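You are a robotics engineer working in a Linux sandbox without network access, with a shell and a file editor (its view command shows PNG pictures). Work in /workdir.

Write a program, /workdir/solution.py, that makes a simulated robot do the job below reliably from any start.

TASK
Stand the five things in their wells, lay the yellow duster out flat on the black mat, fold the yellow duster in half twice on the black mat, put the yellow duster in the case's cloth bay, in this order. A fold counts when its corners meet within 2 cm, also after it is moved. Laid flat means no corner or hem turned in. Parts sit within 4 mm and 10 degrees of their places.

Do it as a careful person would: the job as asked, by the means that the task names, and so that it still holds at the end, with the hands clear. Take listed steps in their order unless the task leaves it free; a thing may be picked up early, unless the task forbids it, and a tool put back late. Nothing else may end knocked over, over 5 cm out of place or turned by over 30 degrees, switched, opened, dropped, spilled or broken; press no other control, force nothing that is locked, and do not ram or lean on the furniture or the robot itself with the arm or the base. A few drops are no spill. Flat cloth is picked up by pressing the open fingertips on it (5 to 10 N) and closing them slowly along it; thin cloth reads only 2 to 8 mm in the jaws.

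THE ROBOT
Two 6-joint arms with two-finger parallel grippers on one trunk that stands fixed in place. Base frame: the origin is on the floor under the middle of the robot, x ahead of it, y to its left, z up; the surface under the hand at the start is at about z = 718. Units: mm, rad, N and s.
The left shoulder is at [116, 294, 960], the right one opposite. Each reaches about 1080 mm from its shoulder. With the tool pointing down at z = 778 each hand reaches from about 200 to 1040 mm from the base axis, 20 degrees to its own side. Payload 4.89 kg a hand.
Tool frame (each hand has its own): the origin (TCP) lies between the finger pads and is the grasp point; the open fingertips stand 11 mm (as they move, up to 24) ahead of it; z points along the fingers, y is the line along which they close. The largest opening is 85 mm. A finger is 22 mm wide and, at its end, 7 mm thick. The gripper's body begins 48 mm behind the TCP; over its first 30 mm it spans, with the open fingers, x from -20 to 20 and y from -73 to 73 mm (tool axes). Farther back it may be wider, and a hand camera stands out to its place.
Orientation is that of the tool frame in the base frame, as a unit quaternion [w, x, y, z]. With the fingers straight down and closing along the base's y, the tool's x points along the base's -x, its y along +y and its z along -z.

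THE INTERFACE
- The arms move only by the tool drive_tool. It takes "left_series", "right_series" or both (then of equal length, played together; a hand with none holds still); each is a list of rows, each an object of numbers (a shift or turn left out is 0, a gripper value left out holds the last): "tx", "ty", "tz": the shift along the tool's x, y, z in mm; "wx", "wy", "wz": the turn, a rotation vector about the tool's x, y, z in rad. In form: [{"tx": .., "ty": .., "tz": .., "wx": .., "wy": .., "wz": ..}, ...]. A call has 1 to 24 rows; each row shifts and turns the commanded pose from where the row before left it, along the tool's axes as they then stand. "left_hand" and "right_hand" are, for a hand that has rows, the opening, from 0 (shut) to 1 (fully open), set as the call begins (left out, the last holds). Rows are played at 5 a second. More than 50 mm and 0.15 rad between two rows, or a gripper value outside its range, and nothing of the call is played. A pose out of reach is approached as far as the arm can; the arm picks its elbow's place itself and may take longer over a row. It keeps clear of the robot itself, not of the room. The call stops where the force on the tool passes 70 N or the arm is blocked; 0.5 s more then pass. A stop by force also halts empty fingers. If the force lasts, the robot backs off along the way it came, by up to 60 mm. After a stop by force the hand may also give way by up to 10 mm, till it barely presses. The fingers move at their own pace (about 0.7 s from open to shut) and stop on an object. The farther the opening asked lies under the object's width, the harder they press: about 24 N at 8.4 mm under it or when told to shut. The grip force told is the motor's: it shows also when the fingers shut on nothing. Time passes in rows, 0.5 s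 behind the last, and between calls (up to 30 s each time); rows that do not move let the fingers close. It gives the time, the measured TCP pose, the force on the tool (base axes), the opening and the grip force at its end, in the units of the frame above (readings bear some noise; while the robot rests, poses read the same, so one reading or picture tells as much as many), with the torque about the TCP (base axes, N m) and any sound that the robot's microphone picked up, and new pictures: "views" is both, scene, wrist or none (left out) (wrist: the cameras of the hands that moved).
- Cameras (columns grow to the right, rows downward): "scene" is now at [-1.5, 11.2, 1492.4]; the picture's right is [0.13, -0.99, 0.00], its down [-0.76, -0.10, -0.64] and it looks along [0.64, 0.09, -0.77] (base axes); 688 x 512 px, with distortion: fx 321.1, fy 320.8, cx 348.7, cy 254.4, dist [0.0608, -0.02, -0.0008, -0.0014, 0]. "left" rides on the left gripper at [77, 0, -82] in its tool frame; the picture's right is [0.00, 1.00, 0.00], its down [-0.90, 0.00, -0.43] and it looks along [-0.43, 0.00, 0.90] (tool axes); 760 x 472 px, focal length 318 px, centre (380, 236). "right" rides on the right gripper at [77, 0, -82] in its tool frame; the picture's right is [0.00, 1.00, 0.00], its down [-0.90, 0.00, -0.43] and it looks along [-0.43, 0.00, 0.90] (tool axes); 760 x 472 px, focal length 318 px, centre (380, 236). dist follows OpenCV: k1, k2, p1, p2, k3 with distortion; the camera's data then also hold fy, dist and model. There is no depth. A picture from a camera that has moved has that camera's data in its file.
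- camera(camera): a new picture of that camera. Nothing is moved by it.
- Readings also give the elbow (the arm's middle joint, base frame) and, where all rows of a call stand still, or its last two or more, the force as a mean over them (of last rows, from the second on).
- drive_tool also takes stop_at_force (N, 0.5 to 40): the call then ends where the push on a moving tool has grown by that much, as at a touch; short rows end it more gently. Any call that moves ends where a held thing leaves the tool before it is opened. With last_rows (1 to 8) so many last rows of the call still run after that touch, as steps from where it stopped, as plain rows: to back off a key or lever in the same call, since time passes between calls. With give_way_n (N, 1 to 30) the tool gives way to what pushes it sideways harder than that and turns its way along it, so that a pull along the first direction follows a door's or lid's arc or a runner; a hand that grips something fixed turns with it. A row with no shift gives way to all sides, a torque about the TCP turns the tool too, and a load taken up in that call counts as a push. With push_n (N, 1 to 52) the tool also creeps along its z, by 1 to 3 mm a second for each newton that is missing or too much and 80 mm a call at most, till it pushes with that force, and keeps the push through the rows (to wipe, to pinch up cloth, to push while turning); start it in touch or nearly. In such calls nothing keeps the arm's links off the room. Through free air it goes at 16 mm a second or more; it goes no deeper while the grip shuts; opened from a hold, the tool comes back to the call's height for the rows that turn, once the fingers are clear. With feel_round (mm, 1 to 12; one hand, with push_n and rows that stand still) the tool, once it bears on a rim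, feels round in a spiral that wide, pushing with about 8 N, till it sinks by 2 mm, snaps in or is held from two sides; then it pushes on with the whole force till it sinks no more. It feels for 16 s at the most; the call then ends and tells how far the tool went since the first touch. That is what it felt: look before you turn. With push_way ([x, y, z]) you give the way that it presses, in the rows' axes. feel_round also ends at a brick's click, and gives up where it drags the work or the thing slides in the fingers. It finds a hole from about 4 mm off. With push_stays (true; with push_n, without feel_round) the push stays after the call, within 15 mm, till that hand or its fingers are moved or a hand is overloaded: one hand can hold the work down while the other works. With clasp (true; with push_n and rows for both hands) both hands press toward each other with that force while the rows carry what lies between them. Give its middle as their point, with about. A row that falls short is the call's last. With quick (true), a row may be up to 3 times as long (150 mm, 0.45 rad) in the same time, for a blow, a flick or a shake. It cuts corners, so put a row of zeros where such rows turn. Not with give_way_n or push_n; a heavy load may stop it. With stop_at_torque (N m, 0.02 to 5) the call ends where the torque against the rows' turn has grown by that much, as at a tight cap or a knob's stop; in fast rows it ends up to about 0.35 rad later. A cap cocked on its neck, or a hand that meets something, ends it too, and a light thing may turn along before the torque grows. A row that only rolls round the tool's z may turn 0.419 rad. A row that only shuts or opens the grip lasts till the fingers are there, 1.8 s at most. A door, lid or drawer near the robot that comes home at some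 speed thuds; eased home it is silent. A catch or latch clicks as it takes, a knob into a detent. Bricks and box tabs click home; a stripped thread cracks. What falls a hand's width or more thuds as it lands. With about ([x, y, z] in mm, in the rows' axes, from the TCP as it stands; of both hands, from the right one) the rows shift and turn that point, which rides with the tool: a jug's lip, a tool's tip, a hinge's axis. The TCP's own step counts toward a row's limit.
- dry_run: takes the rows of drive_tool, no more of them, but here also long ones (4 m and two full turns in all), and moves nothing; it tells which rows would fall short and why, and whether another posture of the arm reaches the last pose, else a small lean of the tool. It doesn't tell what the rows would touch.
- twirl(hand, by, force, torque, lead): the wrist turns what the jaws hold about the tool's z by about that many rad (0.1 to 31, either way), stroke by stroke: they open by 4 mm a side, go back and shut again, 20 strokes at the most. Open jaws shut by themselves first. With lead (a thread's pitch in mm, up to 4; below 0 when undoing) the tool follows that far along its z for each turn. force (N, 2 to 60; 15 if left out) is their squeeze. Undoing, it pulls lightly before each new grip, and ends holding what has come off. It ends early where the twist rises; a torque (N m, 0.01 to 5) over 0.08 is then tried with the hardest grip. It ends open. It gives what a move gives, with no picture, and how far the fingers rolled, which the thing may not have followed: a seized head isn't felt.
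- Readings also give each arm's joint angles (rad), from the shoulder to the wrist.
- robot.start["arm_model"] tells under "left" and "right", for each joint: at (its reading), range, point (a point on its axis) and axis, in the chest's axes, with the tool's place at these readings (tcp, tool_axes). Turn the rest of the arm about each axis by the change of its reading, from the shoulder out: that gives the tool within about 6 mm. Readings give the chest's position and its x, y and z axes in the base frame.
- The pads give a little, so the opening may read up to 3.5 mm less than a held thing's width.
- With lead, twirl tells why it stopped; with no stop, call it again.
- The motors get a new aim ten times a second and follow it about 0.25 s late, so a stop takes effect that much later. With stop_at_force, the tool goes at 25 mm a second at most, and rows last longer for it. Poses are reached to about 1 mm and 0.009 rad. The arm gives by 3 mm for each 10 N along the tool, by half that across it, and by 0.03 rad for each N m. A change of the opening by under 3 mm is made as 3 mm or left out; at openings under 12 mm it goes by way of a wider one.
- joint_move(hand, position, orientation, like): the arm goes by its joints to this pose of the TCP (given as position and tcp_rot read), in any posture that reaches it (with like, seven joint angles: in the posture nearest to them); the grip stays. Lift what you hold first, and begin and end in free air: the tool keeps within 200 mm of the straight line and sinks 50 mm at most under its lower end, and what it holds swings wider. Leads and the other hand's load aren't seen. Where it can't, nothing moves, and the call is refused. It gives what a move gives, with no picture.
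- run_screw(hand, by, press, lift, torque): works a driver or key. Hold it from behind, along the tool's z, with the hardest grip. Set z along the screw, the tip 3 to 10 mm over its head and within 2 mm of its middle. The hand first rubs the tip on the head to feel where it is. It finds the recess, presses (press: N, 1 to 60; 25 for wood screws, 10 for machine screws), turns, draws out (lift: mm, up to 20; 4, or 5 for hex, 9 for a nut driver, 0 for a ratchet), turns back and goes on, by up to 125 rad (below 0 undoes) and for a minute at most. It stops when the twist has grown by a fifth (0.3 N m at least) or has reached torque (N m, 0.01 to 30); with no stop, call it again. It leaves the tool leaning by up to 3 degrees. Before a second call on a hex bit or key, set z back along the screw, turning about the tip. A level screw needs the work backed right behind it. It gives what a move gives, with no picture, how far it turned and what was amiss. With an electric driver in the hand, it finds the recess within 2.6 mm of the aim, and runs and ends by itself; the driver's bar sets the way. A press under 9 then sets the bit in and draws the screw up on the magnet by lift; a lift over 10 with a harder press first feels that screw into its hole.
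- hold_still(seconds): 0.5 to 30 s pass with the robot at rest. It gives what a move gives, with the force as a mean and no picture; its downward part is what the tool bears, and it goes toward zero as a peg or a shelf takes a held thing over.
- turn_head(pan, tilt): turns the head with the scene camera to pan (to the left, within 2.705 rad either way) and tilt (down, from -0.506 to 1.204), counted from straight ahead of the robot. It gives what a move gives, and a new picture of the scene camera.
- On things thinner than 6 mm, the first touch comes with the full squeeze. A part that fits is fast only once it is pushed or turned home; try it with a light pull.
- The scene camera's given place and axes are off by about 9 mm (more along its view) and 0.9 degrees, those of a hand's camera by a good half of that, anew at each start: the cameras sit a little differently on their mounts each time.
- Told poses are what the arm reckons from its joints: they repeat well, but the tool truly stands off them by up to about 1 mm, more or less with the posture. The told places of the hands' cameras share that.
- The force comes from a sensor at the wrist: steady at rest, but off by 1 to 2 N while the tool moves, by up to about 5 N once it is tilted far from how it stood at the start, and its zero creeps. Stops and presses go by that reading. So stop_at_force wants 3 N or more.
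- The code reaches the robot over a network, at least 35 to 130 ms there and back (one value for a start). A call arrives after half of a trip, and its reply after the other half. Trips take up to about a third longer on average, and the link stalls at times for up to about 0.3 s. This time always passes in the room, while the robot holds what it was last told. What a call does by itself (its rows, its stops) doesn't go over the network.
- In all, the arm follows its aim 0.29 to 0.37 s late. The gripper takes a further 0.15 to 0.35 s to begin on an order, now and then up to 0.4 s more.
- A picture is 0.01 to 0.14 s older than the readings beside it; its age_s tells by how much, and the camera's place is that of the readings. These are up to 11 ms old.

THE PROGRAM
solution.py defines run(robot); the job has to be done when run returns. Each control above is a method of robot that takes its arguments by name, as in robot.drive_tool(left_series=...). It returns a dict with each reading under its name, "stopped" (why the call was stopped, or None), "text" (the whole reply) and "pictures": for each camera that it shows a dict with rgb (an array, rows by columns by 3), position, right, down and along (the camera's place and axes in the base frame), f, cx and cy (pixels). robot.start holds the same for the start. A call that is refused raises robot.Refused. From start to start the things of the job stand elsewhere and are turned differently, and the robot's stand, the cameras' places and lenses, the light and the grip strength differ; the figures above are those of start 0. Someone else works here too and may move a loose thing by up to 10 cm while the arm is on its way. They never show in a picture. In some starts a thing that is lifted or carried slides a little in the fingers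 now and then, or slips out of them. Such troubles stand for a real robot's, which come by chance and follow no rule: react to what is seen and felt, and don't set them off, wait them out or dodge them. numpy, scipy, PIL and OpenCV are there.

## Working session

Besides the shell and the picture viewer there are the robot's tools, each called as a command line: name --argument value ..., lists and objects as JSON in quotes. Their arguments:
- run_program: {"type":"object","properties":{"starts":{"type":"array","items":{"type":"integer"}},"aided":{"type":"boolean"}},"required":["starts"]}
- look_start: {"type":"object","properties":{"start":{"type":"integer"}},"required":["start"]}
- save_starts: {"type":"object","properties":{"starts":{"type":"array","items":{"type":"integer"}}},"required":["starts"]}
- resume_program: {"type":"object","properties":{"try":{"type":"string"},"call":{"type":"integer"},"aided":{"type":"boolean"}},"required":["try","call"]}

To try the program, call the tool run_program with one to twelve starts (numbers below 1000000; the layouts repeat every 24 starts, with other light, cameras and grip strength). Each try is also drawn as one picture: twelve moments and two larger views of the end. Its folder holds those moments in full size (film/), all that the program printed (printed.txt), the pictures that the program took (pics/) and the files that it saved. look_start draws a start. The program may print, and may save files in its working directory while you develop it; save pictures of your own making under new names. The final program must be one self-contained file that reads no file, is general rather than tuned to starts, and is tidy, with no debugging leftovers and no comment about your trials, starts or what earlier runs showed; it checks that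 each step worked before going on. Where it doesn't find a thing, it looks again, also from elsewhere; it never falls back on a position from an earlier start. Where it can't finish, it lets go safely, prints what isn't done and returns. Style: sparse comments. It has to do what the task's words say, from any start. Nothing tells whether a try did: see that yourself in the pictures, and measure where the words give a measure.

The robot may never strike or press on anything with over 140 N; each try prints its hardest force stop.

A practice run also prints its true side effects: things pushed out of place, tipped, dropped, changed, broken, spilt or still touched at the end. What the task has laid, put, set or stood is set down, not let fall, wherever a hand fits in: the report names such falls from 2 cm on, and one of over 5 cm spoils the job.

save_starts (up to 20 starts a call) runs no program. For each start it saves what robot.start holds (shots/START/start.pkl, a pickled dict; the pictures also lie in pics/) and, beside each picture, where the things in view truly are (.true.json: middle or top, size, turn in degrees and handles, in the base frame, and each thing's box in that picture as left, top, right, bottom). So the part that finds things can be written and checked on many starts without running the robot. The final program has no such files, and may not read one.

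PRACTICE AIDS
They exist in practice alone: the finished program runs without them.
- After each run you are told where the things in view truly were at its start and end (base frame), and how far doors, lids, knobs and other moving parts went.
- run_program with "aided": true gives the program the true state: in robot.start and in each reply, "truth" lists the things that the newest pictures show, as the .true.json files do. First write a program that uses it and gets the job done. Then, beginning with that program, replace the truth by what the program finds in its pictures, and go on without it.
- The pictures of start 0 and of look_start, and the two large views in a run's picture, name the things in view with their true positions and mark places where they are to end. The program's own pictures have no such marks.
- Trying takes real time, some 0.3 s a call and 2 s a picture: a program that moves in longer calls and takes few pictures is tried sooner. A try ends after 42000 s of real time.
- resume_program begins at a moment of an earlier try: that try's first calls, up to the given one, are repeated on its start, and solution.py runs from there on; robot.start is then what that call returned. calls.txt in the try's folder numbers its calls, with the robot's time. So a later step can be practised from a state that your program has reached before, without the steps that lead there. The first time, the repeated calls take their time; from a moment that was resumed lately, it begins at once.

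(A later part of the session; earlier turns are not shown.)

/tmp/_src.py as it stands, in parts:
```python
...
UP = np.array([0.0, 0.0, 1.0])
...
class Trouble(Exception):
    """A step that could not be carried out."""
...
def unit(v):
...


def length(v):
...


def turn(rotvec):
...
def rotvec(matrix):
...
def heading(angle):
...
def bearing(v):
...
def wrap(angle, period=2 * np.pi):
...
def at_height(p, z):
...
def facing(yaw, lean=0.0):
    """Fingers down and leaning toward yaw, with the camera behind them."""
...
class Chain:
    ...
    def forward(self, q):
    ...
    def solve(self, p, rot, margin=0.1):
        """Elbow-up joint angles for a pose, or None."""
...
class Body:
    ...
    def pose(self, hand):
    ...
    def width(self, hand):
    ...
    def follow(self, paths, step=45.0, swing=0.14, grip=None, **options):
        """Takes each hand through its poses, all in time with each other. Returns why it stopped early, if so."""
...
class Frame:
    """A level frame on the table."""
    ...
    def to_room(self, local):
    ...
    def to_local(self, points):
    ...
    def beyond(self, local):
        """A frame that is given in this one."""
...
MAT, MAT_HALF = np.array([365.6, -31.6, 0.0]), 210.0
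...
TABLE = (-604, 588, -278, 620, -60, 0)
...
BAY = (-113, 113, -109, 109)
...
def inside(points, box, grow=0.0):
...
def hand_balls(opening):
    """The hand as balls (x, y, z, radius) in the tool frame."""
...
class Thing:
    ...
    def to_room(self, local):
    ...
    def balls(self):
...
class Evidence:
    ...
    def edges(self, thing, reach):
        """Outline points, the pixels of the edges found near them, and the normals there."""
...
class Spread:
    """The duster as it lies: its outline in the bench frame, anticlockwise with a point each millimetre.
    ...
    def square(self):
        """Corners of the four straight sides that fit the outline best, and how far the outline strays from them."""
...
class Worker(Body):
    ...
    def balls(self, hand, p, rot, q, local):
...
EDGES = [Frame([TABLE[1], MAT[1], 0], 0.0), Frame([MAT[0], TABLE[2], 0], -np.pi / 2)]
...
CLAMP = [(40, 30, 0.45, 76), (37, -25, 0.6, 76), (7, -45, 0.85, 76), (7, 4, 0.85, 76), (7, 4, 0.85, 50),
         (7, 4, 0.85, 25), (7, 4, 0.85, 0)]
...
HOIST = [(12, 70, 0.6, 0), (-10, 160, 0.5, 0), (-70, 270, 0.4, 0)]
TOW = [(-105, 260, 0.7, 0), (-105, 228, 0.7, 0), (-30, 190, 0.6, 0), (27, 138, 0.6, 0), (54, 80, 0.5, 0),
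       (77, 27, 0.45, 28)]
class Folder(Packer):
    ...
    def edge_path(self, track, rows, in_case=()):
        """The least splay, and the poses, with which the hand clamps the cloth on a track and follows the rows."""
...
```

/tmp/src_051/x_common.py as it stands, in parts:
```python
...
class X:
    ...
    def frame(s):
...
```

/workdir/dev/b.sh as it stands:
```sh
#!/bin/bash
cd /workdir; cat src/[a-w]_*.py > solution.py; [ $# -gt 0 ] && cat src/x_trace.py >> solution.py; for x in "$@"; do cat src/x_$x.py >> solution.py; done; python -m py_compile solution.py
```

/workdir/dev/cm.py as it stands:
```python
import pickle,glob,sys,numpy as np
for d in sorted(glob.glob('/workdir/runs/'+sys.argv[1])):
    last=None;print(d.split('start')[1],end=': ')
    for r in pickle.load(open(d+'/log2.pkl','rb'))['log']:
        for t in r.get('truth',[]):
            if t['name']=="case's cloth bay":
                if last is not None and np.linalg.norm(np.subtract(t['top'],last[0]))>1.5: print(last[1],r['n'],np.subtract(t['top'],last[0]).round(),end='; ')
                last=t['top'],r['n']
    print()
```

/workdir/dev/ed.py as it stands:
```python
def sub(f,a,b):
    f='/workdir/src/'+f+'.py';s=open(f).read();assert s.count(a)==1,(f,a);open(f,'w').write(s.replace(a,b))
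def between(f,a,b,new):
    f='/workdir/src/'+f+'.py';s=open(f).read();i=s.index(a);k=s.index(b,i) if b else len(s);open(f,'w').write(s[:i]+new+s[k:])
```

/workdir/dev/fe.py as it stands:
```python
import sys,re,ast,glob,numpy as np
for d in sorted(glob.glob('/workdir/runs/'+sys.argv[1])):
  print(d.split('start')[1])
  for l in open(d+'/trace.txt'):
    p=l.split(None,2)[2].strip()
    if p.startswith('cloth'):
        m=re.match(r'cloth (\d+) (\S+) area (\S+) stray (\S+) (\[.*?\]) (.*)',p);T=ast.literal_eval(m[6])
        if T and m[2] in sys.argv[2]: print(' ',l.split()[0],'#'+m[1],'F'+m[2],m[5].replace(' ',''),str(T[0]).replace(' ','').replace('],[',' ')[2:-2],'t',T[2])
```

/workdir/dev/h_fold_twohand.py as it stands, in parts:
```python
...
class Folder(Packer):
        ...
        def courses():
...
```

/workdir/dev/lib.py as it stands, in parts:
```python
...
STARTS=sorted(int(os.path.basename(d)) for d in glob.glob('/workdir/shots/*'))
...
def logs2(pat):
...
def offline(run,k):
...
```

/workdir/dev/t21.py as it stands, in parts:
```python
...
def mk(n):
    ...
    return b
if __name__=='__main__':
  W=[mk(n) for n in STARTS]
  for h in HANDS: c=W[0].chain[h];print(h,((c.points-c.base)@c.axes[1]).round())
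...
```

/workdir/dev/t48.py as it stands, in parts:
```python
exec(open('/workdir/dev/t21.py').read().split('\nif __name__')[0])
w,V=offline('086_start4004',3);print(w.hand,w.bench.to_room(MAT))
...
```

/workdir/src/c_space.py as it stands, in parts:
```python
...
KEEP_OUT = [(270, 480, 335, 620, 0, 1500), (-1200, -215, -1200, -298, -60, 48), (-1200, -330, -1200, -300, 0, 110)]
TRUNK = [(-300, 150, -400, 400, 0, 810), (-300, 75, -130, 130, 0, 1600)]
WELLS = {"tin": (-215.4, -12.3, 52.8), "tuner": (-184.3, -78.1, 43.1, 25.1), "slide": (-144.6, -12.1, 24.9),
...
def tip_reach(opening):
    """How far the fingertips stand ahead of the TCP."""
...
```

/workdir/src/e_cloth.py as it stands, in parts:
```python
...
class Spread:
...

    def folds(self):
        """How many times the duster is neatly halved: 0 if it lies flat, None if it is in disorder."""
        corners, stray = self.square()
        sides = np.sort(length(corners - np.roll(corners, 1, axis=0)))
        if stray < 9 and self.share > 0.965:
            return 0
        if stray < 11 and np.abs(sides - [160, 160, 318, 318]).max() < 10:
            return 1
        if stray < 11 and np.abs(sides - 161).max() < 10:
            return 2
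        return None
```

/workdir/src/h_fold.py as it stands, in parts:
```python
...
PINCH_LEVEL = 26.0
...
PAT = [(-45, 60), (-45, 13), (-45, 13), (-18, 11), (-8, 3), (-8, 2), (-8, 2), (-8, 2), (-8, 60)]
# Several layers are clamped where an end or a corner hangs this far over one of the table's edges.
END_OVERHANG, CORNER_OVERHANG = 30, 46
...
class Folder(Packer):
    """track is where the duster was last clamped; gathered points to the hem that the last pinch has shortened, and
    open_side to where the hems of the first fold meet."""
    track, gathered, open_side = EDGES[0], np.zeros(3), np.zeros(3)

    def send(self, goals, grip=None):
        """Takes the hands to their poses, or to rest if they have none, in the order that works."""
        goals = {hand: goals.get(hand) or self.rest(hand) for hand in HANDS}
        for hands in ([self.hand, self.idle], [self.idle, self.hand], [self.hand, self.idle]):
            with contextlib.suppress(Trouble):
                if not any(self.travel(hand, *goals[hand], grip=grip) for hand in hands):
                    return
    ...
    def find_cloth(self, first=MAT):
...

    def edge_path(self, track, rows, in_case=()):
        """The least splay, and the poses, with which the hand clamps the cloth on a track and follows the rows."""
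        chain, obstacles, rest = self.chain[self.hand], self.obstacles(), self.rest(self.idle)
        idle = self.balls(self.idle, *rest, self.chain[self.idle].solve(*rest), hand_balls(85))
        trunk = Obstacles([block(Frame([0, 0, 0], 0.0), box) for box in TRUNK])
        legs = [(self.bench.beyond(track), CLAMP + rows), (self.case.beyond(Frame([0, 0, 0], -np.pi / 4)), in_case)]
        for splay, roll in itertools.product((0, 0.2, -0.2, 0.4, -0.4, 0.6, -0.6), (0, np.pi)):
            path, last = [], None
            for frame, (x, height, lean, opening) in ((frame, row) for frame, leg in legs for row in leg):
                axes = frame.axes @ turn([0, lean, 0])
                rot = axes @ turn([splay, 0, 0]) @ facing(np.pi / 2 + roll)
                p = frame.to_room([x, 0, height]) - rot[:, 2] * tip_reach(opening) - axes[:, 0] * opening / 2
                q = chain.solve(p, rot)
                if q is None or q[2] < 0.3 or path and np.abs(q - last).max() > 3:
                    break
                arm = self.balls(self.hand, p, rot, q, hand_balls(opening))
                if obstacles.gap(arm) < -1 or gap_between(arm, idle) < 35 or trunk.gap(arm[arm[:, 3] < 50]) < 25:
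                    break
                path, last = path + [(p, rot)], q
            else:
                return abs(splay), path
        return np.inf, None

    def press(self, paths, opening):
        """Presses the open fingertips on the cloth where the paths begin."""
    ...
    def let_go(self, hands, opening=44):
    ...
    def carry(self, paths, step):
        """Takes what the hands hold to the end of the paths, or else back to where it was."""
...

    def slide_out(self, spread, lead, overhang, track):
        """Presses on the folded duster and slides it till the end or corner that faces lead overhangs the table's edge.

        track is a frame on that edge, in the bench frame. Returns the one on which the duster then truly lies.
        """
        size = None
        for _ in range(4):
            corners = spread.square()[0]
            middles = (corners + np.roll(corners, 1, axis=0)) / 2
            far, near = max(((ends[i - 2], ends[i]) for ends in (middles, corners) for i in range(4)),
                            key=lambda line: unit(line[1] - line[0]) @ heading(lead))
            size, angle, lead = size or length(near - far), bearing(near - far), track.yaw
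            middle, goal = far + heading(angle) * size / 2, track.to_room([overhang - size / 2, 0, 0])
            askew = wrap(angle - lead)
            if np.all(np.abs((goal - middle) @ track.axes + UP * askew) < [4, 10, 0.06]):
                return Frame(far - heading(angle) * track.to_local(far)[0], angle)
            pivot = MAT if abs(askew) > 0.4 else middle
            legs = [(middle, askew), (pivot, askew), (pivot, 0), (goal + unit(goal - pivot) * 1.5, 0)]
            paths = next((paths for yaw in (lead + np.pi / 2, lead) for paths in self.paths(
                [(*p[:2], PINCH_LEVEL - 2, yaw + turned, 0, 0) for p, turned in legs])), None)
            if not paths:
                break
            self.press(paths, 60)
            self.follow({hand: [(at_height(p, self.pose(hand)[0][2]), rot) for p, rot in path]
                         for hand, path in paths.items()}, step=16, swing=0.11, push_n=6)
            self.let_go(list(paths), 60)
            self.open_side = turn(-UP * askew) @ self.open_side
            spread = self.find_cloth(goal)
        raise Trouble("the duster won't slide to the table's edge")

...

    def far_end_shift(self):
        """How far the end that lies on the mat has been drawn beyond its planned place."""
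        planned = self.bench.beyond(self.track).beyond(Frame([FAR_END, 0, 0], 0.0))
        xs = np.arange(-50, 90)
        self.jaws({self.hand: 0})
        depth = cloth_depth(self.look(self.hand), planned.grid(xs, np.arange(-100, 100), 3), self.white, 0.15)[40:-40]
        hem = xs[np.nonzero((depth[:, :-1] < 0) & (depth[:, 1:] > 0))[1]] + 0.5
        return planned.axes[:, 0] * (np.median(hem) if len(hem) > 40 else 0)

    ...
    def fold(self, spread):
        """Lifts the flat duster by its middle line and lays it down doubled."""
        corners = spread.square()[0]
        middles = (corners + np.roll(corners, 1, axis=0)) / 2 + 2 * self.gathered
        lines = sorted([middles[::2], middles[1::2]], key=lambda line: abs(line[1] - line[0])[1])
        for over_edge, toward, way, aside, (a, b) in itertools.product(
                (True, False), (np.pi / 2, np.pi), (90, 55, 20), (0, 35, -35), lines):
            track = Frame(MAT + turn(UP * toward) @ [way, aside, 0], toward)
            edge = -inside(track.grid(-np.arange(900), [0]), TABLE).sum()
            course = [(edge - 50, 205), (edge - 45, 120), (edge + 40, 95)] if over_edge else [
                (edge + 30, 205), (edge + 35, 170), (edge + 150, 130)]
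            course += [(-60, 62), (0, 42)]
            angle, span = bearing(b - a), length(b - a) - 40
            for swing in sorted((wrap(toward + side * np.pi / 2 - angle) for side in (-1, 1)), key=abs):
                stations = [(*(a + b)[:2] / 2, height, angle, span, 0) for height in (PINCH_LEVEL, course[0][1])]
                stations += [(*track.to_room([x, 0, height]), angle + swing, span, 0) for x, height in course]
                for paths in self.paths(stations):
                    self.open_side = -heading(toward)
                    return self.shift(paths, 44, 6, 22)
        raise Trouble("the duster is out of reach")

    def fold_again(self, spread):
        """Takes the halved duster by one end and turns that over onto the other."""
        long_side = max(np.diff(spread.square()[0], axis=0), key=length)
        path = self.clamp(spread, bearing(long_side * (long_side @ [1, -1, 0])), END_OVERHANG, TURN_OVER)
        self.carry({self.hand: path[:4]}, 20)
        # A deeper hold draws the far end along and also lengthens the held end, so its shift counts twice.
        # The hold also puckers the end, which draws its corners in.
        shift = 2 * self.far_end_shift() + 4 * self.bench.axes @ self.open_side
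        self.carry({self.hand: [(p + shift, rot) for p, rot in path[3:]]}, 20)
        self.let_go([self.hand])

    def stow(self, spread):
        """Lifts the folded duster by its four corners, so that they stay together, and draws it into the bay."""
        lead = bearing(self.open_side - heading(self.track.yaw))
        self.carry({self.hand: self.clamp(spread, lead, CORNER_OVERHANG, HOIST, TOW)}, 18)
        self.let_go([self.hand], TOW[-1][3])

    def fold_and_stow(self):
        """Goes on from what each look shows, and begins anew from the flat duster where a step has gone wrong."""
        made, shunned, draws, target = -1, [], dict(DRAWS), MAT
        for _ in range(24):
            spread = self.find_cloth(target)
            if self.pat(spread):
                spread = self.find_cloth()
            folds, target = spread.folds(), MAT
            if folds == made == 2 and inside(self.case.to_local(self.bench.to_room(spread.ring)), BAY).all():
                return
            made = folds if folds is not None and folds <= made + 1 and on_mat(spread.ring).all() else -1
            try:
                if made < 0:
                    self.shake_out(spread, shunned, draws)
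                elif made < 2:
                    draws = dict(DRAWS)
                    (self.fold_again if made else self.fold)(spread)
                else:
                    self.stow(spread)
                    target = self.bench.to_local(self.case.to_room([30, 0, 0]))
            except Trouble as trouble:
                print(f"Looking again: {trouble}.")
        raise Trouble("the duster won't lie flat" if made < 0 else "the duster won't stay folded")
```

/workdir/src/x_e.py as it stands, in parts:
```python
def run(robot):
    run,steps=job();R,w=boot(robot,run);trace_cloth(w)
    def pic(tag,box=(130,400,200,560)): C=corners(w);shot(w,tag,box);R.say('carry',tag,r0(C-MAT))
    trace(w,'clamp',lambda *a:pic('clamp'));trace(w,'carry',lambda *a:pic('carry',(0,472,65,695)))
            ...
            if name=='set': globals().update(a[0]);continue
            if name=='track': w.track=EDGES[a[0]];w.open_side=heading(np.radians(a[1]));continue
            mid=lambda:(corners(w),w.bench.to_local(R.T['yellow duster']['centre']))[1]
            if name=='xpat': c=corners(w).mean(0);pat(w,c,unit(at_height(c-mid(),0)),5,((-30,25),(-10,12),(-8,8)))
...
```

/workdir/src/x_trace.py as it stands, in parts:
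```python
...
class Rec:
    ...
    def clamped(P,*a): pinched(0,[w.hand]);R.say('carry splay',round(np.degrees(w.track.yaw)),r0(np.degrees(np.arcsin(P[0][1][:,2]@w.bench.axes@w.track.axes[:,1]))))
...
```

```bash
cd /workdir && grep -h "^def arm_balls" -A14 src/c_space.py; grep -h "def balls" -A6 src/*.py; cat > dev/t50.py <<'E'
exec(open('/workdir/dev/t21.py').read().split('\nif __name__')[0])
TRUNK[:]=[(-900,-800,0,1,0,1)]
for run,k,sp in(('087_start4011',11,None),('087_start4011',25,None),('086_start4001',11,.4),('086_start4002',7,.6),('086_start4005',10,.6),('086_start4003',13,0),('079_start5',8,.2),('079_start13',13,.2)):
    w,V=offline(run,k);w.things={};T={t['name']:t for t in w.reading['truth']};c=w.bench.to_local(T['yellow duster']['centre']);e=min(EDGES,key=lambda e:abs(e.to_local(c)[0]))
    tr=e.beyond(Frame([0,e.to_local(c)[1],0],0.));print(run,k,round(e.yaw,1),w.bench.to_room(tr.origin).round(),w.edge_path(tr,HOIST,TOW)[0],sp)
    F=w.bench.beyond(tr);x,h,l,op=CLAMP[2];ax=F.axes@turn([0,l,0])
    for s in([sp] if sp is not None else(0,.2)):
        rot=ax@turn([s,0,0])@facing(np.pi/2);p=F.to_room([x,0,h])-rot[:,2]*tip_reach(op)-ax[:,0]*op/2;q=w.chain['left'].solve(p,rot)
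        if q is not None: print('  ',s,q,w.chain['left'].forward(q)[2][3:5].round().tolist(),(p+rot@[80,0,-93]).round())
E
python dev/t50.py | sed 's/  */ /g'
```

```text
def arm_balls(chain, q):
    _, _, points, axes = chain.forward(q)
    elbow = points[2] + axes[2] * 131
    links = [(points[0], points[1], 3, 62), (points[1], elbow, 9, 54), (elbow, points[2], 3, 57),
             (points[2], points[3], 9, 42), (points[3] - axes[3] * 20, points[4], 5, 44),
             (points[4] - axes[4] * 10, points[4] + axes[4] * 110, 4, 44)]
    return np.vstack([np.column_stack([np.linspace(a, b, n), np.full(n, r)]) for a, b, n, r in links])


def gap_between(these, those):
    return (length(these[:, None, :3] - those[:, :3]) - these[:, 3:] - those[:, 3]).min()


class Obstacles:
    """Boxes and cylinders, each given as (middle, axes, half sizes, whether round)."""
    def balls(self):
        return np.pad(self.skin(), ((0, 0), (0, 1)), constant_values=3.0)

    def crown(self, eye):
        """Points of the cap, lid, display or bore that are seen from eye."""
        eye = (eye - self.middle) @ self.axes + UP * self.half[2]
        points = np.array([(-1, -1, 0), (-1, 1, 0), (1, -1, 0), (1, 1, 0)]) * self.half
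--
    def balls(self, hand, p, rot, q, local):
        return np.vstack([placed(local, p, rot), arm_balls(self.chain[hand], q)])

    def ways(self, hand, start, goal):
        """Ways between two poses on which no joint passes its end, the low and straight ones first."""
        chain = self.chain[hand]
        for bend, rise, straight in itertools.product((0, 80, 170), (None, 0, 40, 90, 160, 240), (True, False)):
087_start4011 11 -1.6 [444. 167. 713.] 0 None
 0 [ 0. 1.15 2.55 4.4 1.04 -2.11] [[240.0, 413.0, 801.0], [239.0, 286.0, 801.0]] [452. 268. 767.]
 0.2 [-0.12 1.07 2.56 4.1 0.81 -2.33] [[250.0, 436.0, 817.0], [265.0, 309.0, 817.0]] [476. 273. 755.]
087_start4011 25 -1.6 [445. 168. 713.] 0 None
 0 [-0. 1.15 2.55 4.4 1.04 -2.12] [[240.0, 413.0, 801.0], [240.0, 286.0, 801.0]] [453. 269. 767.]
 0.2 [-0.12 1.07 2.56 4.09 0.81 -2.34] [[250.0, 436.0, 817.0], [265.0, 310.0, 817.0]] [477. 274. 755.]
086_start4001 11 -1.6 [417. 119. 720.] 0 0.4
 0.4 [-0.03 1.05 2.54 4.01 0.73 -2.27] [[260.0, 420.0, 818.0], [264.0, 293.0, 818.0]] [464. 229. 748.]
086_start4002 7 -1.6 [369. 236. 713.] 0.6 0.6
 0.6 [-0.5 0.74 2.63 2.77 0.72 2.87] [[238.0, 510.0, 892.0], [299.0, 398.0, 892.0]] [448. 335. 725.]
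086_start4005 10 -1.6 [404. 226. 723.] 0.6 0.6
086_start4003 13 -1.6 [419. -5. 710.] 0 0
 0 [ 0.5 1.04 2.3 4.15 1.28 -1.84] [[311.0, 276.0, 790.0], [250.0, 164.0, 790.0]] [443. 94. 764.]
079_start5 8 -1.6 [451. 117. 716.] 0 0.2
 0.2 [ 0.05 1.04 2.47 4.09 0.89 -2.16] [[285.0, 402.0, 810.0], [279.0, 275.0, 810.0]] [484. 223. 758.]
079_start13 13 -1.6 [429. 50. 713.] 0 0.2
 0.2 [ 0.25 1.04 2.39 4.11 0.98 -2.01] [[304.0, 351.0, 799.0], [273.0, 228.0, 799.0]] [468. 154. 755.]
```

```bash
cd /workdir && python - <<'E'
s=open('dev/t50.py').read()
s=s[:s.index("    F=w.bench")].replace(";print(run,k,round(e.yaw,1),w.bench.to_room(tr.origin).round(),w.edge_path(tr,HOIST,TOW)[0],sp)","")+'''    F=w.bench.beyond(tr);o=[]
    for x,h,l,op in CLAMP[1:]:
        ax=F.axes@turn([0,l,0]);rot=ax@turn([sp or 0,0,0])@facing(np.pi/2);p=F.to_room([x,0,h])-rot[:,2]*tip_reach(op)-ax[:,0]*op/2;q=w.chain['left'].solve(p,rot,margin=0)
        if q is None: continue
        B=w.balls('left',p,rot,q,hand_balls(op));B=B[B[:,3]<50];d=length(B[:,:2]-[116,294])-B[:,3];o.append((round(d.min()),round(B[d.argmin(),2])))
    print(run,k,o)
'''
open('dev/t50.py','w').write(s)
E
python dev/t50.py | tr -d ' '
```

```text
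087_start401111[(78,869),(72,795),(72,844),(60,840),(52,834),(45,826)]
087_start401125[(79,869),(73,795),(73,844),(61,840),(52,834),(46,826)]
086_start400111[(104,887),(95,814),(95,863),(85,862),(77,858),(70,851)]
086_start40027[(159,898),(159,947),(162,945),(164,940),(164,933)]
086_start400510[(164,936),(160,940),(160,936),(160,930)]
086_start400313[(143,858),(136,782),(136,831),(123,826),(112,826),(104,817)]
079_start58[(119,880),(112,804),(112,853),(100,850),(92,844),(85,837)]
079_start1313[(126,870),(118,793),(118,842),(106,838),(96,832),(88,823)]
```

```bash
cd /workdir && cat > dev/t51.py <<'E'
exec(open('/workdir/dev/lib.py').read())
C=pickle.load(open('/tmp/pk.pkl','rb')) if os.path.exists('/tmp/pk.pkl') else {}
for pat in sys.argv[1:]:
  for name,V,F,white,T in logs2(pat):
    if T and '.' not in name and name not in C and T['lies_open']<.29:
        c=F.to_local(T['centre']);K=F.to_local(T['own_corners']);bay=length(c[:2])<60
        if length(K[:,None]-K).max(0).min()<170 and np.sort(length(K[:,None]-K).ravel())[8]<30 and K[:,2].min()>-3:
            S=Spread(V(),F,white,20 if bay else 3);S.relief=np.float16(S.relief);C[name]=S,K,bay
pickle.dump(C,open('/tmp/pk.pkl','wb'))
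E
python dev/t51.py '079*' '086*' '087*'; cat > dev/t52.py <<'E'
exec(open('/workdir/dev/lib.py').read())
C=pickle.load(open('/tmp/pk.pkl','rb'));o=[]
for n,(S,K,bay) in C.items():
    Q,stray=S.square()
    if stray<12 and S.share>.21 and not bay:
        D=K[:,None]-K;o.append((round(length(D).max()),round(length(D[...,:2]).max()),n,round(stray),[(S.relief>t).sum() for t in(.8,1.3)]))
for x in sorted(o): print(*x[:4],*x[4],end=' | ')
E
python dev/t52.py
```

```text
7 6 087_4008:6 5 133 29 | 8 6 087_4007:7 4 22 0 | 11 8 079_11:10 4 449 68 | 13 13 079_3006:12 4 952 207 | 14 4 086_4005:9 5 162 1 | 14 8 087_4007:16 3 3109 1313 | 14 8 087_4011:10 3 413 7 | 14 9 086_4000:6 4 2 0 | 14 13 087_4011:24 4 599 49 | 14 14 079_13:12 7 599 49 | 15 14 079_5:7 6 2009 958 | 16 14 079_19:11 3 6496 2759 | 16 16 079_19:10 11 498 74 | 17 10 086_4002:6 5 1191 142 | 17 12 087_4010:6 7 162 9 | 18 18 087_4009:8 9 293 100 | 19 17 079_3008:6 7 1097 411 | 20 15 079_19:24 8 2624 1171 | 21 6 086_4003:12 5 2161 973 | 21 17 087_4006:22 4 1931 464 | 22 15 086_4001:10 4 1418 295 | 41 35 087_4009:28 6 543 156 | 120 120 087_4006:7 3 6719 3838 | 
```

```bash
cd /workdir && python - <<'E'
exec(open('dev/ed.py').read())
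sub('c_space','(-300, 75, -130, 130, 0, 1600)]','(-300, 75, -130, 130, 0, 1600), (0, 176, 234, 354, 0, 1000),\n         (0, 176, -354, -234, 0, 1000)]')
between('h_fold','# Several layers are clamped','\n\n\nclass','''# Several layers are clamped where an end or a corner hangs over one of the table's edges.
EDGES = [Frame([TABLE[1], MAT[1], 0], 0.0), Frame([MAT[0], TABLE[2], 0], -np.pi / 2)]
# Rows of x from that edge, height, lean and opening for the fingertip that goes under them: to clamp them, to turn
# the halved duster's end over onto its far end, and to hoist the folded one. TOW runs along the bay's diagonal.
CLAMP = [(40, 30, 0.45, 76), (37, -25, 0.6, 76), (7, -45, 0.85, 76), (7, 4, 0.85, 76), (7, 4, 0.85, 50),
         (7, 4, 0.85, 25), (7, 4, 0.85, 0)]
FAR_END = -221
TURN_OVER = [(12, 70, 0.5, 0), (12, 130, 0.25, 0), (-48, 128, 0, 0), (FAR_END + 110, 95, -0.3, 0),
             (FAR_END + 52, 55, -0.3, 0), (FAR_END + 30, 26, -0.3, 0)]
HOIST = [(12, 70, 0.6, 0), (-10, 160, 0.5, 0), (-70, 270, 0.4, 0)]
TOW = [(-125, 260, 0.8, 0), (-125, 234, 0.8, 0), (-38, 194, 0.6, 0), (20, 138, 0.6, 0), (46, 82, 0.5, 0),
       (68, 36, 0.5, 28)]

# facing is the angle from the open side to the end or corner that is clamped, aside the clamp's way from its middle.
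Course = collections.namedtuple("Course", "facing overhang aside rows in_case")''')
between('h_fold','    def edge_path','        chain, obstacles, rest','''    def edge_path(self, track, course):
        """The least splay, and the poses, with which the hand clamps the cloth on a track and follows the course."""
''')
sub('h_fold','''CLAMP + rows), (self.case.beyond(Frame([0, 0, 0], -np.pi / 4)), in_case)]''','''CLAMP + course.rows),
                (self.case.beyond(Frame([0, 0, 0], -np.pi / 4)), course.in_case)]''')
sub('h_fold','frame.to_room([x, 0, height]) - rot','frame.to_room([x, course.aside, height]) - rot')
between('h_fold','    def slide_out','    def far_end_shift','''    def axis(self, spread, course):
        """The line through the folded duster's middle, from its far end to the one that is to be clamped."""
        corners = spread.square()[0]
        middles = (corners + np.roll(corners, 1, axis=0)) / 2
        return max(((ends[i - 2], ends[i]) for ends in (middles, corners) for i in range(4)),
                   key=lambda line: unit(line[1] - line[0]) @ heading(self.open_side + course.facing))

    def slide_out(self, spread, size, track, course):
        """Presses on the folded duster and slides it till it hangs over the table's edge.

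        track is a frame on that edge, in the bench frame. Returns the one on which the duster then truly lies.
        """
        for _ in range(4):
            far, near = self.axis(spread, course)
            angle = bearing(near - far)
            middle, goal = far + heading(angle) * size / 2, track.to_room([course.overhang - size / 2, 0, 0])
            askew = wrap(angle - track.yaw)
            if np.all(np.abs((goal - middle) @ track.axes + UP * askew) < [4, 10, 0.06]):
                return Frame(far - heading(angle) * track.to_local(far)[0], angle)
            pivot = MAT if abs(askew) > 0.4 else middle
            legs = [(middle, askew), (pivot, askew), (pivot, 0), (goal + unit(goal - pivot) * 1.5, 0)]
            paths = next((paths for yaw in (track.yaw + np.pi / 2, track.yaw) for paths in self.paths(
                [(*p[:2], PINCH_LEVEL - 2, yaw + turned, 0, 0) for p, turned in legs])), None)
            if not paths:
                break
            self.press(paths, 60)
            self.follow({hand: [(at_height(p, self.pose(hand)[0][2]), rot) for p, rot in path]
                         for hand, path in paths.items()}, step=16, swing=0.11, push_n=6)
            self.open_side += sum(rotvec(self.pose(hand)[1] @ path[0][1].T)[2] for hand, path in paths.items())
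            self.let_go(list(paths), 60)
            spread = self.find_cloth(goal)
        raise Trouble("the duster won't slide to the table's edge")

    def choose_track(self, spread, course, failed):
        """The handiest place on the table's edges from which the hand can follow the course."""
        efforts = {}
        for edge, y in itertools.product(EDGES, np.arange(-105, 106, 21)):
            track = edge.beyond(Frame([0, y, 0], 0.0))
            splay = sum(self.edge_path(track.beyond(Frame([0, 15 * k, 0], 0.05 * k)), course)[0] for k in (-1, 0, 1))
            swing = abs(wrap(edge.yaw - self.open_side - course.facing)) * spread.share ** 2
            efforts[track] = (abs(track.to_local(spread.middle)[1]) + 130 * splay ** 2 + 500 * swing
                              + sum(200 for other in failed if length(other.origin - track.origin) < 50))
        return min(efforts.items(), key=lambda item: item[1])

    def clamp(self, spread, *courses):
        """Clamps all layers for the handiest of the courses. Returns the hand's path along it."""
        def stopped(i):
            return self.follow({self.hand: [path[i]] * 2}, step=12, grip={self.hand: CLAMP[i][3]})

        size, failed = length(np.subtract(*self.axis(spread, courses[0]))), []
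        for _ in range(4):
            track, effort, course = min(((*self.choose_track(spread, course, failed), course) for course in courses),
                                        key=lambda choice: choice[1])
            if effort == np.inf:
                break
            with contextlib.suppress(Trouble):
                self.track = self.slide_out(spread, size, track, course)
                if path := self.edge_path(self.track, course)[1]:
                    self.send({self.hand: path[0]}, CLAMP[0][3])
                    done = next((i for i in range(1, len(CLAMP)) if stopped(i)), len(CLAMP)) - 1
                    if CLAMP[done][3] == 0 and self.width(self.hand) > 0.6:
                        return path[done:]
                    for i in range(done, -1, -1):
                        stopped(i)
            failed.append(track)
            spread = self.find_cloth()
        raise Trouble("the duster could not be taken at the table's edge")

''')
between('h_fold','        long_side = max','        self.carry({self.hand: path[:4]}','''        path = self.clamp(spread, *(Course(side * np.pi / 2, 30, -30 * side, TURN_OVER, []) for side in (-1, 1)))
''')
sub('h_fold','by one end and turns that over','by one end, near its loose corners, and turns that over')
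sub('h_fold','4 * self.bench.axes @ self.open_side','3 * heading(self.bench.yaw + self.open_side)')
sub('h_fold','self.open_side = -heading(toward)','self.open_side = toward + np.pi')
sub('h_fold','''        lead = bearing(self.open_side - heading(self.track.yaw))
        self.carry({self.hand: self.clamp(spread, lead, CORNER_OVERHANG, HOIST, TOW)}, 18)''','''        course = Course(wrap(self.open_side - self.track.yaw) / 2, 39, 0, HOIST, TOW)
        self.carry({self.hand: self.clamp(spread, course)}, 18)''')
sub('h_fold','''open_side to where the hems of the first fold meet."""
    track, gathered, open_side = EDGES[0], np.zeros(3), np.zeros(3)''','''open_side is the bearing of the side where the hems of the first fold meet."""
    track, gathered, open_side = EDGES[0], np.zeros(3), 0.0''')
sub('h_fold','''if folds == made == 2 and inside(self.case.to_local(self.bench.to_room(spread.ring)), BAY).all():''','''if made == 2 and self.stowed(spread):''')
sub('h_fold','''    def fold_and_stow''','''    def stowed(self, spread):
        within = inside(self.case.to_local(self.bench.to_room(spread.ring)), BAY).all()
        return within and spread.smooth() and spread.square()[1] < 13 and 0.225 < spread.share < 0.275

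    def fold_and_stow''')
sub('e_cloth','''    def folds(self)''','''    def smooth(self):
        """Whether no flap lies turned back on top."""
        return np.sum(self.relief > 1.3) < 2400

    def folds(self)''')
sub('e_cloth','if stray < 11 and np.abs(sides - 161).max() < 10:','if stray < 13 and np.abs(sides - 161).max() < 10 and self.smooth():')
sub('x_e',"w.open_side=heading(np.radians(a[1]))","w.open_side=np.radians(a[1])")
E
cat > dev/t45.py <<'E'
exec(open('/workdir/dev/t21.py').read().split('\nif __name__')[0])
import collections,types
C=collections.Counter();S=types.SimpleNamespace(share=0,middle=MAT)
for n in STARTS[int(sys.argv[1])::2]:
    w=mk(n);o=[min(w.choose_track(S,c,[])[1] for c in cs) for cs in([Course(s*np.pi/2,30,-30*s,TURN_OVER,[]) for s in(-1,1)],[Course(0,39,0,HOIST,TOW)])]
    C[tuple(x//100 for x in o)]+=1
    if max(o)>300: print(n,np.round(o),end=' ')
print(*[(float(a),float(b),c) for (a,b),c in C.items()])
E
time (python dev/t45.py 0 & python dev/t45.py 1; wait); sed -i 's/and not bay/and bay/' dev/t52.py; python dev/t52.py; grep -n "facing" src/h_fold.py | head -20
```

```text
(0.0, 0.0, 42) (1.0, 2.0, 1) (1.0, 1.0, 1)
(0.0, 0.0, 40) (1.0, 1.0, 4)
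5 3 086_4000:8 3 967 20 | 9 3 087_4008:8 4 138 71 | 9 7 087_4007:9 3 40 0 | 11 4 086_4005:11 3 1181 540 | 12 7 086_4002:10 7 1695 472 | 12 7 086_4002:9 9 2694 1011 | 12 8 087_4009:11 9 3526 2231 | 12 8 087_4009:12 4 2400 1658 | 13 7 087_4010:8 5 771 516 | 14 7 086_4003:14 5 584 446 | 16 13 079_3008:8 4 400 35 | 16 14 079_3006:14 5 105 46 | 17 16 079_11:12 4 72 0 | 18 15 086_4002:11 12 2339 795 | 18 15 086_4002:12 10 1791 483 | 20 11 087_4009:10 5 657 310 | 21 15 086_4002:8 7 115 56 | 23 15 086_4001:12 4 456 140 | 26 23 087_4006:26 4 4079 2676 | 27 23 087_4006:24 6 5649 3180 | 29 18 087_4007:18 8 2334 1714 | 38 38 079_13:17 8 4110 2170 | 38 38 079_13:18 9 2984 1001 | 39 37 087_4009:30 3 631 320 | 39 39 079_5:9 10 2372 348 | 42 42 079_13:14 9 2209 327 | 43 43 079_13:15 10 4454 1755 | 43 43 079_13:16 9 3477 997 | 27:# facing is the angle from the open side to the end or corner that is clamped, aside the clamp's way from its middle.
28:Course = collections.namedtuple("Course", "facing overhang aside rows in_case")
77:                rot = rot @ facing(np.pi * roll)
116:                rot = axes @ turn([splay, 0, 0]) @ facing(np.pi / 2 + roll)
165:                   key=lambda line: unit(line[1] - line[0]) @ heading(self.open_side + course.facing))
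199:            swing = abs(wrap(edge.yaw - self.open_side - course.facing)) * spread.share ** 2
real	2m3.337s
user	3m51.095s
sys	0m0.190s
```

```bash
cd /workdir && sed -i 's/range(24)/range(16)/' src/h_fold.py; dev/b.sh h e; sed -i 's/< \[4, 10, 0.06\]/< [400, 100, 1]/' solution.py; echo "073_start3006 [('track',0,-90),('fold_again',),('stow',)]" > dev/which; python dev/mock.py 073_start3006 276 2>&1 | tail -5 | cut -c1-150; dev/b.sh all
```

```text
pinch [('l',[-6,-270,19],4.4)]
carry splay -90 23
carry clamp [[-160,-50,3],[-157,-48,2],[162,-46,1],[154,-47,2]]
fold stow
```

run_program --starts '[4006,4009,4011,4012,4013,4014]' --aided true

```text
start 4006: the program ran to its end; ended at 1295 s after 607 calls; force stops 0; side effects: none; picture: runs/088_start4006/film.png
truly, at the start (base frame, mm): brass slide middle [817.0, 674.0, 744.0], turned 73.0 degrees; fret paste tin middle [695.0, 428.0, 746.0], turned 113.0 degrees; pocket tuner middle [921.0, 661.0, 749.0], turned 13.0 degrees; gloss cleaner bottle middle [778.0, 503.0, 768.0], turned 126.0 degrees; string oil bottle middle [822.0, 705.0, 728.0], turned 55.0 degrees; yellow duster middle [580.0, 124.0, 732.0], its own corners [[522.0, 69.0, 715.0], [581.0, 136.0, 717.0], [696.0, 191.0, 715.0], [562.0, 54.0, 715.0]], 29% lying open; black mat top [595.0, 128.0, 714.0], turned 45.0 degrees; case's cloth bay top [876.0, 363.0, 731.0], turned -135.0 degrees; coiled lead middle [874.0, -285.0, 1124.0], turned -45.0 degrees; coiled lead middle [867.0, -151.0, 1274.0], turned -135.0 degrees
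truly, at the end (base frame, mm): brass slide middle [970.0, 474.0, 768.0], turned 32.0 degrees; fret paste tin middle [1019.0, 524.0, 758.0], turned 134.0 degrees; pocket tuner middle [951.0, 549.0, 761.0], turned 45.0 degrees; gloss cleaner bottle middle [1075.0, 471.0, 780.0], turned 126.0 degrees; string oil bottle middle [1026.0, 421.0, 772.0], turned -106.0 degrees; yellow duster middle [886.0, 357.0, 735.0], its own corners [[783.0, 323.0, 732.0], [802.0, 332.0, 746.0], [787.0, 334.0, 741.0], [786.0, 326.0, 734.0]], 26% lying open; black mat top [595.0, 128.0, 714.0], turned 45.0 degrees; case's cloth bay top [876.0, 363.0, 731.0], turned -135.0 degrees
truly, parts that move: cassette winder crank turns from 0 (shut) to 360 (open) degrees: -0 at the start, -0 to -0 on the way, -0 at the end
Stopped: the duster won't lie flat. Not done: flatten, fold and stow the duster.

start 4009: the program ran to its end; ended at 725 s after 314 calls; force stops 0; side effects: none; picture: runs/088_start4009/film.png
truly, at the start (base frame, mm): brass slide middle [921.0, 581.0, 748.0], turned 139.0 degrees; fret paste tin middle [671.0, 387.0, 746.0], turned -62.0 degrees; pocket tuner middle [992.0, 571.0, 753.0], turned -122.0 degrees; gloss cleaner bottle middle [768.0, 341.0, 773.0], turned -168.0 degrees; string oil bottle middle [937.0, 476.0, 764.0], turned 126.0 degrees; yellow duster middle [596.0, 69.0, 735.0], its own corners [[538.0, 1.0, 719.0], [576.0, 108.0, 721.0], [702.0, 145.0, 719.0], [600.0, -1.0, 719.0]], 30% lying open; black mat top [602.0, 47.0, 718.0], turned 39.0 degrees; case's cloth bay top [908.0, 249.0, 735.0], turned -141.0 degrees; coiled lead middle [841.0, -261.0, 1279.0], turned -141.0 degrees; coiled lead middle [833.0,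 -395.0, 1129.0], turned -51.0 degrees
truly, at the end (base frame, mm): brass slide middle [1013.0, 348.0, 772.0], turned 160.0 degrees; fret paste tin middle [1068.0, 393.0, 762.0], turned -163.0 degrees; pocket tuner middle [1003.0, 425.0, 765.0], turned -141.0 degrees; gloss cleaner bottle middle [1119.0, 334.0, 785.0], turned 43.0 degrees; string oil bottle middle [1063.0, 290.0, 776.0], turned 158.0 degrees; yellow duster middle [912.0, 249.0, 740.0], its own corners [[810.0, 261.0, 746.0], [811.0, 255.0, 742.0], [810.0, 257.0, 737.0], [820.0, 256.0, 748.0]], 26% lying open; black mat top [602.0, 47.0, 718.0], turned 39.0 degrees; case's cloth bay top [907.0, 249.0, 735.0], turned -141.0 degrees; coiled lead middle [833.0, -395.0, 1129.0], turned -51.0 degrees
truly, parts that move: cassette winder crank turns from 0 (shut) to 360 (open) degrees: -0 at the start, -0 to -0 on the way, -0 at the end
Done: the five things stand in their wells and the duster lies folded in its bay.

start 4011: the program ran to its end; ended at 620 s after 295 calls; force stops 0; side effects: none; picture: runs/088_start4011/film.png
truly, at the start (base frame, mm): brass slide middle [689.0, 355.0, 756.0], turned -118.0 degrees; fret paste tin middle [970.0, 596.0, 746.0], turned -28.0 degrees; pocket tuner middle [846.0, 573.0, 737.0], turned 56.0 degrees; gloss cleaner bottle middle [758.0, 390.0, 768.0], turned 141.0 degrees; string oil bottle middle [879.0, 515.0, 760.0], turned 148.0 degrees; yellow duster middle [682.0, 50.0, 730.0], its own corners [[615.0, 13.0, 714.0], [692.0, 54.0, 715.0], [806.0, 79.0, 714.0], [676.0, -57.0, 714.0]], 32% lying open; black mat top [655.0, 33.0, 714.0], turned 47.0 degrees; case's cloth bay top [926.0, 280.0, 731.0], turned -133.0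 degrees
truly, at the end (base frame, mm): brass slide middle [1017.0, 394.0, 768.0], turned -128.0 degrees; fret paste tin middle [1063.0, 446.0, 758.0], turned -37.0 degrees; pocket tuner middle [994.0, 469.0, 761.0], turned 47.0 degrees; gloss cleaner bottle middle [1123.0, 396.0, 780.0], turned -78.0 degrees; string oil bottle middle [1074.0, 345.0, 772.0], turned 160.0 degrees; yellow duster middle [927.0, 285.0, 736.0], its own corners [[830.0, 264.0, 734.0], [834.0, 264.0, 731.0], [839.0, 282.0, 742.0], [830.0, 286.0, 740.0]], 25% lying open; black mat top [655.0, 33.0, 714.0], turned 47.0 degrees; case's cloth bay top [926.0, 280.0, 731.0], turned -133.0 degrees
truly, parts that move: cassette winder crank turns from 0 (shut) to 360 (open) degrees: -0 at the start, -0 to -0 on the way, -0 at the end
Done: the five things stand in their wells and the duster lies folded in its bay.

start 4012: the program ran to its end; ended at 902 s after 484 calls; force stops 0; side effects: none; picture: runs/088_start4012/film.png
truly, at the start (base frame, mm): brass slide middle [769.0, 485.0, 748.0], turned 16.0 degrees; fret paste tin middle [891.0, 628.0, 746.0], turned 125.0 degrees; pocket tuner middle [707.0, 350.0, 753.0], turned -118.0 degrees; gloss cleaner bottle middle [925.0, 526.0, 772.0], turned -94.0 degrees; string oil bottle middle [857.0, 479.0, 764.0], turned -64.0 degrees; yellow duster middle [692.0, 31.0, 738.0], its own corners [[641.0, -49.0, 719.0], [704.0, 20.0, 719.0], [793.0, 80.0, 719.0], [696.0, -49.0, 719.0]], 27% lying open; case's cloth bay top [910.0, 259.0, 735.0], turned -130.0 degrees
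truly, at the end (base frame, mm): brass slide middle [832.0, 493.0, 760.0], turned 93.0 degrees; fret paste tin middle [1039.0, 434.0, 762.0], turned -4.0 degrees; pocket tuner middle [707.0, 350.0, 753.0], turned -118.0 degrees; gloss cleaner bottle middle [1099.0, 386.0, 784.0], turned -94.0 degrees; string oil bottle middle [961.0, 396.0, 774.0], turned -129.0 degrees; yellow duster middle [692.0, 31.0, 738.0], its own corners [[641.0, -49.0, 719.0], [704.0, 20.0, 719.0], [793.0, 80.0, 719.0], [696.0, -49.0, 719.0]], 27% lying open; black mat top [652.0, -1.0, 718.0], turned 50.0 degrees; case's cloth bay top [910.0, 259.0, 735.0], turned -130.0 degrees
truly, parts that move: cassette winder crank turns from 0 (shut) to 360 (open) degrees: -0 at the start, -0 to -0 on the way, -0 at the end
Looking again: the oil slipped from the fingers.
Stopped: not in its well: oil, tuner, slide. Not done: stand the five things in their wells; flatten, fold and stow the duster.

start 4013: the program ran to its end; ended at 900 s after 388 calls; force stops 0; side effects: none; picture: runs/088_start4013/film.png
truly, at the start (base frame, mm): brass slide middle [828.0, 479.0, 740.0], turned 26.0 degrees; fret paste tin middle [807.0, 389.0, 742.0], turned 176.0 degrees; pocket tuner middle [641.0, 182.0, 745.0], turned -132.0 degrees; gloss cleaner bottle middle [675.0, 233.0, 765.0], turned -123.0 degrees; string oil bottle middle [623.0, 127.0, 756.0], turned -153.0 degrees; yellow duster middle [626.0, -118.0, 729.0], its own corners [[565.0, -161.0, 711.0], [635.0, -106.0, 711.0], [752.0, -70.0, 711.0], [596.0, -171.0, 722.0]], 27% lying open; black mat top [556.0, -129.0, 710.0], turned 47.0 degrees; case's cloth bay top [831.0, 114.0, 727.0], turned -133.0 degrees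; coiled lead middle [848.0, -534.0, 1120.0], turned -43.0 degrees; care case job board middle [836.0, 204.0, 716.0], turned -133.0 degrees
truly, at the end (base frame, mm): brass slide middle [922.0, 228.0, 764.0], turned 70.0 degrees; fret paste tin middle [970.0, 279.0, 754.0], turned 166.0 degrees; pocket tuner middle [901.0, 301.0, 757.0], turned -133.0 degrees; gloss cleaner bottle middle [1028.0, 227.0, 777.0], turned -162.0 degrees; string oil bottle middle [979.0, 177.0, 768.0], turned -83.0 degrees; yellow duster middle [833.0, 116.0, 732.0], its own corners [[734.0, 120.0, 746.0], [736.0, 108.0, 740.0], [731.0, 112.0, 732.0], [742.0, 116.0, 749.0]], 26% lying open; black mat top [556.0, -129.0, 710.0], turned 47.0 degrees; case's cloth bay top [831.0, 114.0, 727.0], turned -133.0 degrees; coiled lead middle [848.0, -534.0, 1120.0], turned -43.0 degrees; plectrum middle [635.0, 743.0, 750.0], turned -95.0 degrees; pick dish middle [647.0, 754.0, 755.0], turned 47.0 degrees; plectrum middle [653.0, 769.0, 750.0], turned -95.0 degrees; coiled lead middle [837.0, -401.0, 1270.0], turned -133.0 degrees
truly, parts that move: cassette winder crank turns from 0 (shut) to 360 (open) degrees: -0 at the start, -0 to -0 on the way, -0 at the end
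Done: the five things stand in their wells and the duster lies folded in its bay.

start 4014: the program ran to its end; ended at 625 s after 278 calls; force stops 0; side effects: none; picture: runs/088_start4014/film.png
truly, at the start (base frame, mm): brass slide middle [748.0, 344.0, 769.0], turned 105.0 degrees; fret paste tin middle [751.0, 439.0, 759.0], turned -124.0 degrees; pocket tuner middle [972.0, 607.0, 750.0], turned 58.0 degrees; gloss cleaner bottle middle [616.0, 314.0, 782.0], turned 50.0 degrees; string oil bottle middle [837.0, 454.0, 773.0], turned 14.0 degrees; yellow duster middle [569.0, 52.0, 746.0], its own corners [[507.0, -15.0, 728.0], [573.0, 61.0, 739.0], [674.0, 140.0, 728.0], [564.0, -18.0, 729.0]], 29% lying open; black mat top [590.0, 17.0, 727.0], turned 44.0 degrees; case's cloth bay top [874.0, 249.0, 744.0], turned -136.0 degrees
truly, at the end (base frame, mm): brass slide middle [969.0, 359.0, 781.0], turned 166.0 degrees; fret paste tin middle [1020.0, 409.0, 771.0], turned -154.0 degrees; pocket tuner middle [952.0, 435.0, 774.0], turned 44.0 degrees; gloss cleaner bottle middle [1075.0, 355.0, 794.0], turned 51.0 degrees; string oil bottle middle [1025.0, 306.0, 785.0], turned 36.0 degrees; yellow duster middle [872.0, 246.0, 748.0], its own corners [[772.0, 246.0, 749.0], [769.0, 241.0, 747.0], [765.0, 241.0, 745.0], [784.0, 241.0, 751.0]], 26% lying open; black mat top [590.0, 17.0, 727.0], turned 44.0 degrees; case's cloth bay top [874.0, 249.0, 744.0], turned -136.0 degrees; coiled lead middle [865.0, -399.0, 1137.0], turned -46.0 degrees
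truly, parts that move: cassette winder crank turns from 0 (shut) to 360 (open) degrees: -0 at the start, -0 to -0 on the way, -0 at the end
Done: the five things stand in their wells and the duster lies folded in its bay.
```

```bash
cd /workdir; dev/ct.sh '088_*'; echo; python dev/fe.py '088_*' 2; python dev/cm.py '088_*' | tr '\n' ' '; python dev/t49.py stow '088*'
```

```text
088_start4006:  #1:29 <1.9>N #2:42 <2.4,2.4>W #3:68 <2.4,2.4>S #4:97F0 s7 z7PAT1 #5:98F0 s6 z7 <5.6,2.9>FOLD #6:51F1 s4 M9 #7:44FN s4 M9 <2.9> aim-2.5AGAIN #8:26F2 s3 M10 #9:23 <5.1>STOW #10:22FN s16 M12 <2.4>W #11:43FN s13 M99 <0.0,5.1>N #12:42FN s12 M100 <0.0,4.5>N #13:42FN s12 M99 <3.2,4.5>N #14:50F1 s6 M6 <2.4,2.4>S #15:100F0 s3 z8 <2.4,2.4>FOLD #16:51F1 s4 M6 #17:44FN s4 M7 <2.9> aim-1.5AGAIN #18:26F2 s4 M16 #19:23 <4.8>STOW #20:24FN s10 M19 <0.0>W #21:29 #22:25FN s5 M21 <2.9>W end t1295/2120
088_start4009:  #1:29 <1.7>N #2:31 <2.0>W #3:48 <2.3,2.3>S #4:76 <3.3,2.3>S #5:98F0 s5 z5 <2.6,2.3>FOLD #6:50F1 s4 M8 #7:43FN s3 M8 <2.3> aim-2.5AGAIN #8:25F2 s5 M11 #9:22 <5.0>STOW #10:25F2 s6 M15 end t725/1128
088_start4011:  #1:31 <2.3>N #2:46 <2.3,2.3>S #3:98F0 s5 z13PAT1 #4:99F0 s3 z4 <2.3,2.3>FOLD #5:51F1 s2 M8 #6:43FN s1 M7 <8.7> aim7.5AGAIN #7:27F2 s12 M19 #8:24 <4.9>STOW #9:24FN s11 M24 end t620/912
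088_start4012:  end t902/980
088_start4013:  #1:27 <2.1>N #2:40 <2.8>W #3:39 <3.1>W #4:37 <2.4>W #5:54 <2.4,2.1>S #6:98FN s20 z3PAT1 #7:99FN s23 z3 <2.1,2.4>N #8:101F0 s6 z1 <2.4,2.4>FOLD #9:52F1 s6 M8 #10:45FN s5 M7 <2.8> aim1.5AGAIN #11:27F2 s5 M18 #12:24 <4.9>STOW #13:26F2 s12 M21 end t900/1342
088_start4014:  #1:29 <2.0>N #2:47 <2.3,2.3>W #3:98F0 s5 z1 <3.9,2.3>FOLD #4:51F1 s6 M8 #5:44FN s6 M9 <2.7> aim-4.5AGAIN #6:26F2 s5 M11 #7:23 <4.7>STOW #8:25F2 s5 M20 end t625/959
4006
  285 #8 F2 [165,161,160,156] -9,-58,7 -2,-62,3 -4,-61,1 -2,-56,9 t 23
  511 #18 F2 [166,162,159,157] -4,-39,1 -2,-30,13 -12,-37,5 -1,-42,2 t 23
4009
  257 #8 F2 [167,161,155,154] -11,-37,8 -1,-40,6 -6,-37,3 -3,-31,11 t 36
  306 #10 F2 [152,159,162,159] -296,-38,28 -293,-33,24 -293,-35,19 -301,-28,30 t 39
4011
  232 #7 F2 [165,159,159,171] 10,-68,7 9,-64,1 12,-53,13 -1,-54,13 t 25
4012
4013
  324 #11 F2 [165,162,161,166] -186,-17,3 -192,-33,3 -189,-29,1 -177,-24,7 t 21
  377 #13 F2 [165,160,162,158] -304,-43,36 -296,-33,30 -296,-39,22 -306,-34,39 t 42
4014
  215 #6 F2 [167,161,157,157] -16,-38,2 -5,-39,2 -7,-36,1 -5,-37,6 t 27
  267 #8 F2 [158,152,160,162] -290,-37,22 -285,-35,20 -282,-38,18 -295,-25,24 t 41
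4006:  4009:  4011:  4012:  4013:  4014:  088_4006:9 0 0 w 5.1 u 35 34 37 31 z -6 -3 1 5 M 10 12 0.225
088_4006:19 0 0 w 4.8 u 31 31 37 26 z -4 -1 3 12 M 16 19 0.240
088_4009:9 1 0 w 5.0 u 33 31 37 28 z -3 5 6 10 M 11 15 0.253
088_4011:8 -2 0 w 4.9 u 24 29 18 29 z -8 0 11 11 M 19 24 0.249
088_4013:12 -88 23 w 4.9 u 27 33 25 22 z -5 -3 -2 4 M 18 21 0.263
088_4014:7 0 0 w 4.7 u 29 36 28 28 z -5 -4 -2 3 M 11 20 0.254
```

```bash
cd /workdir; python dev/z2.py 5 1.1 115 088_4006:8 088_4006:18 088_4009:8 088_4011:7 088_4014:6 088_4006:10 088_4006:20 088_4009:10 088_4011:9 088_4014:8
```

```text
(no output)
```

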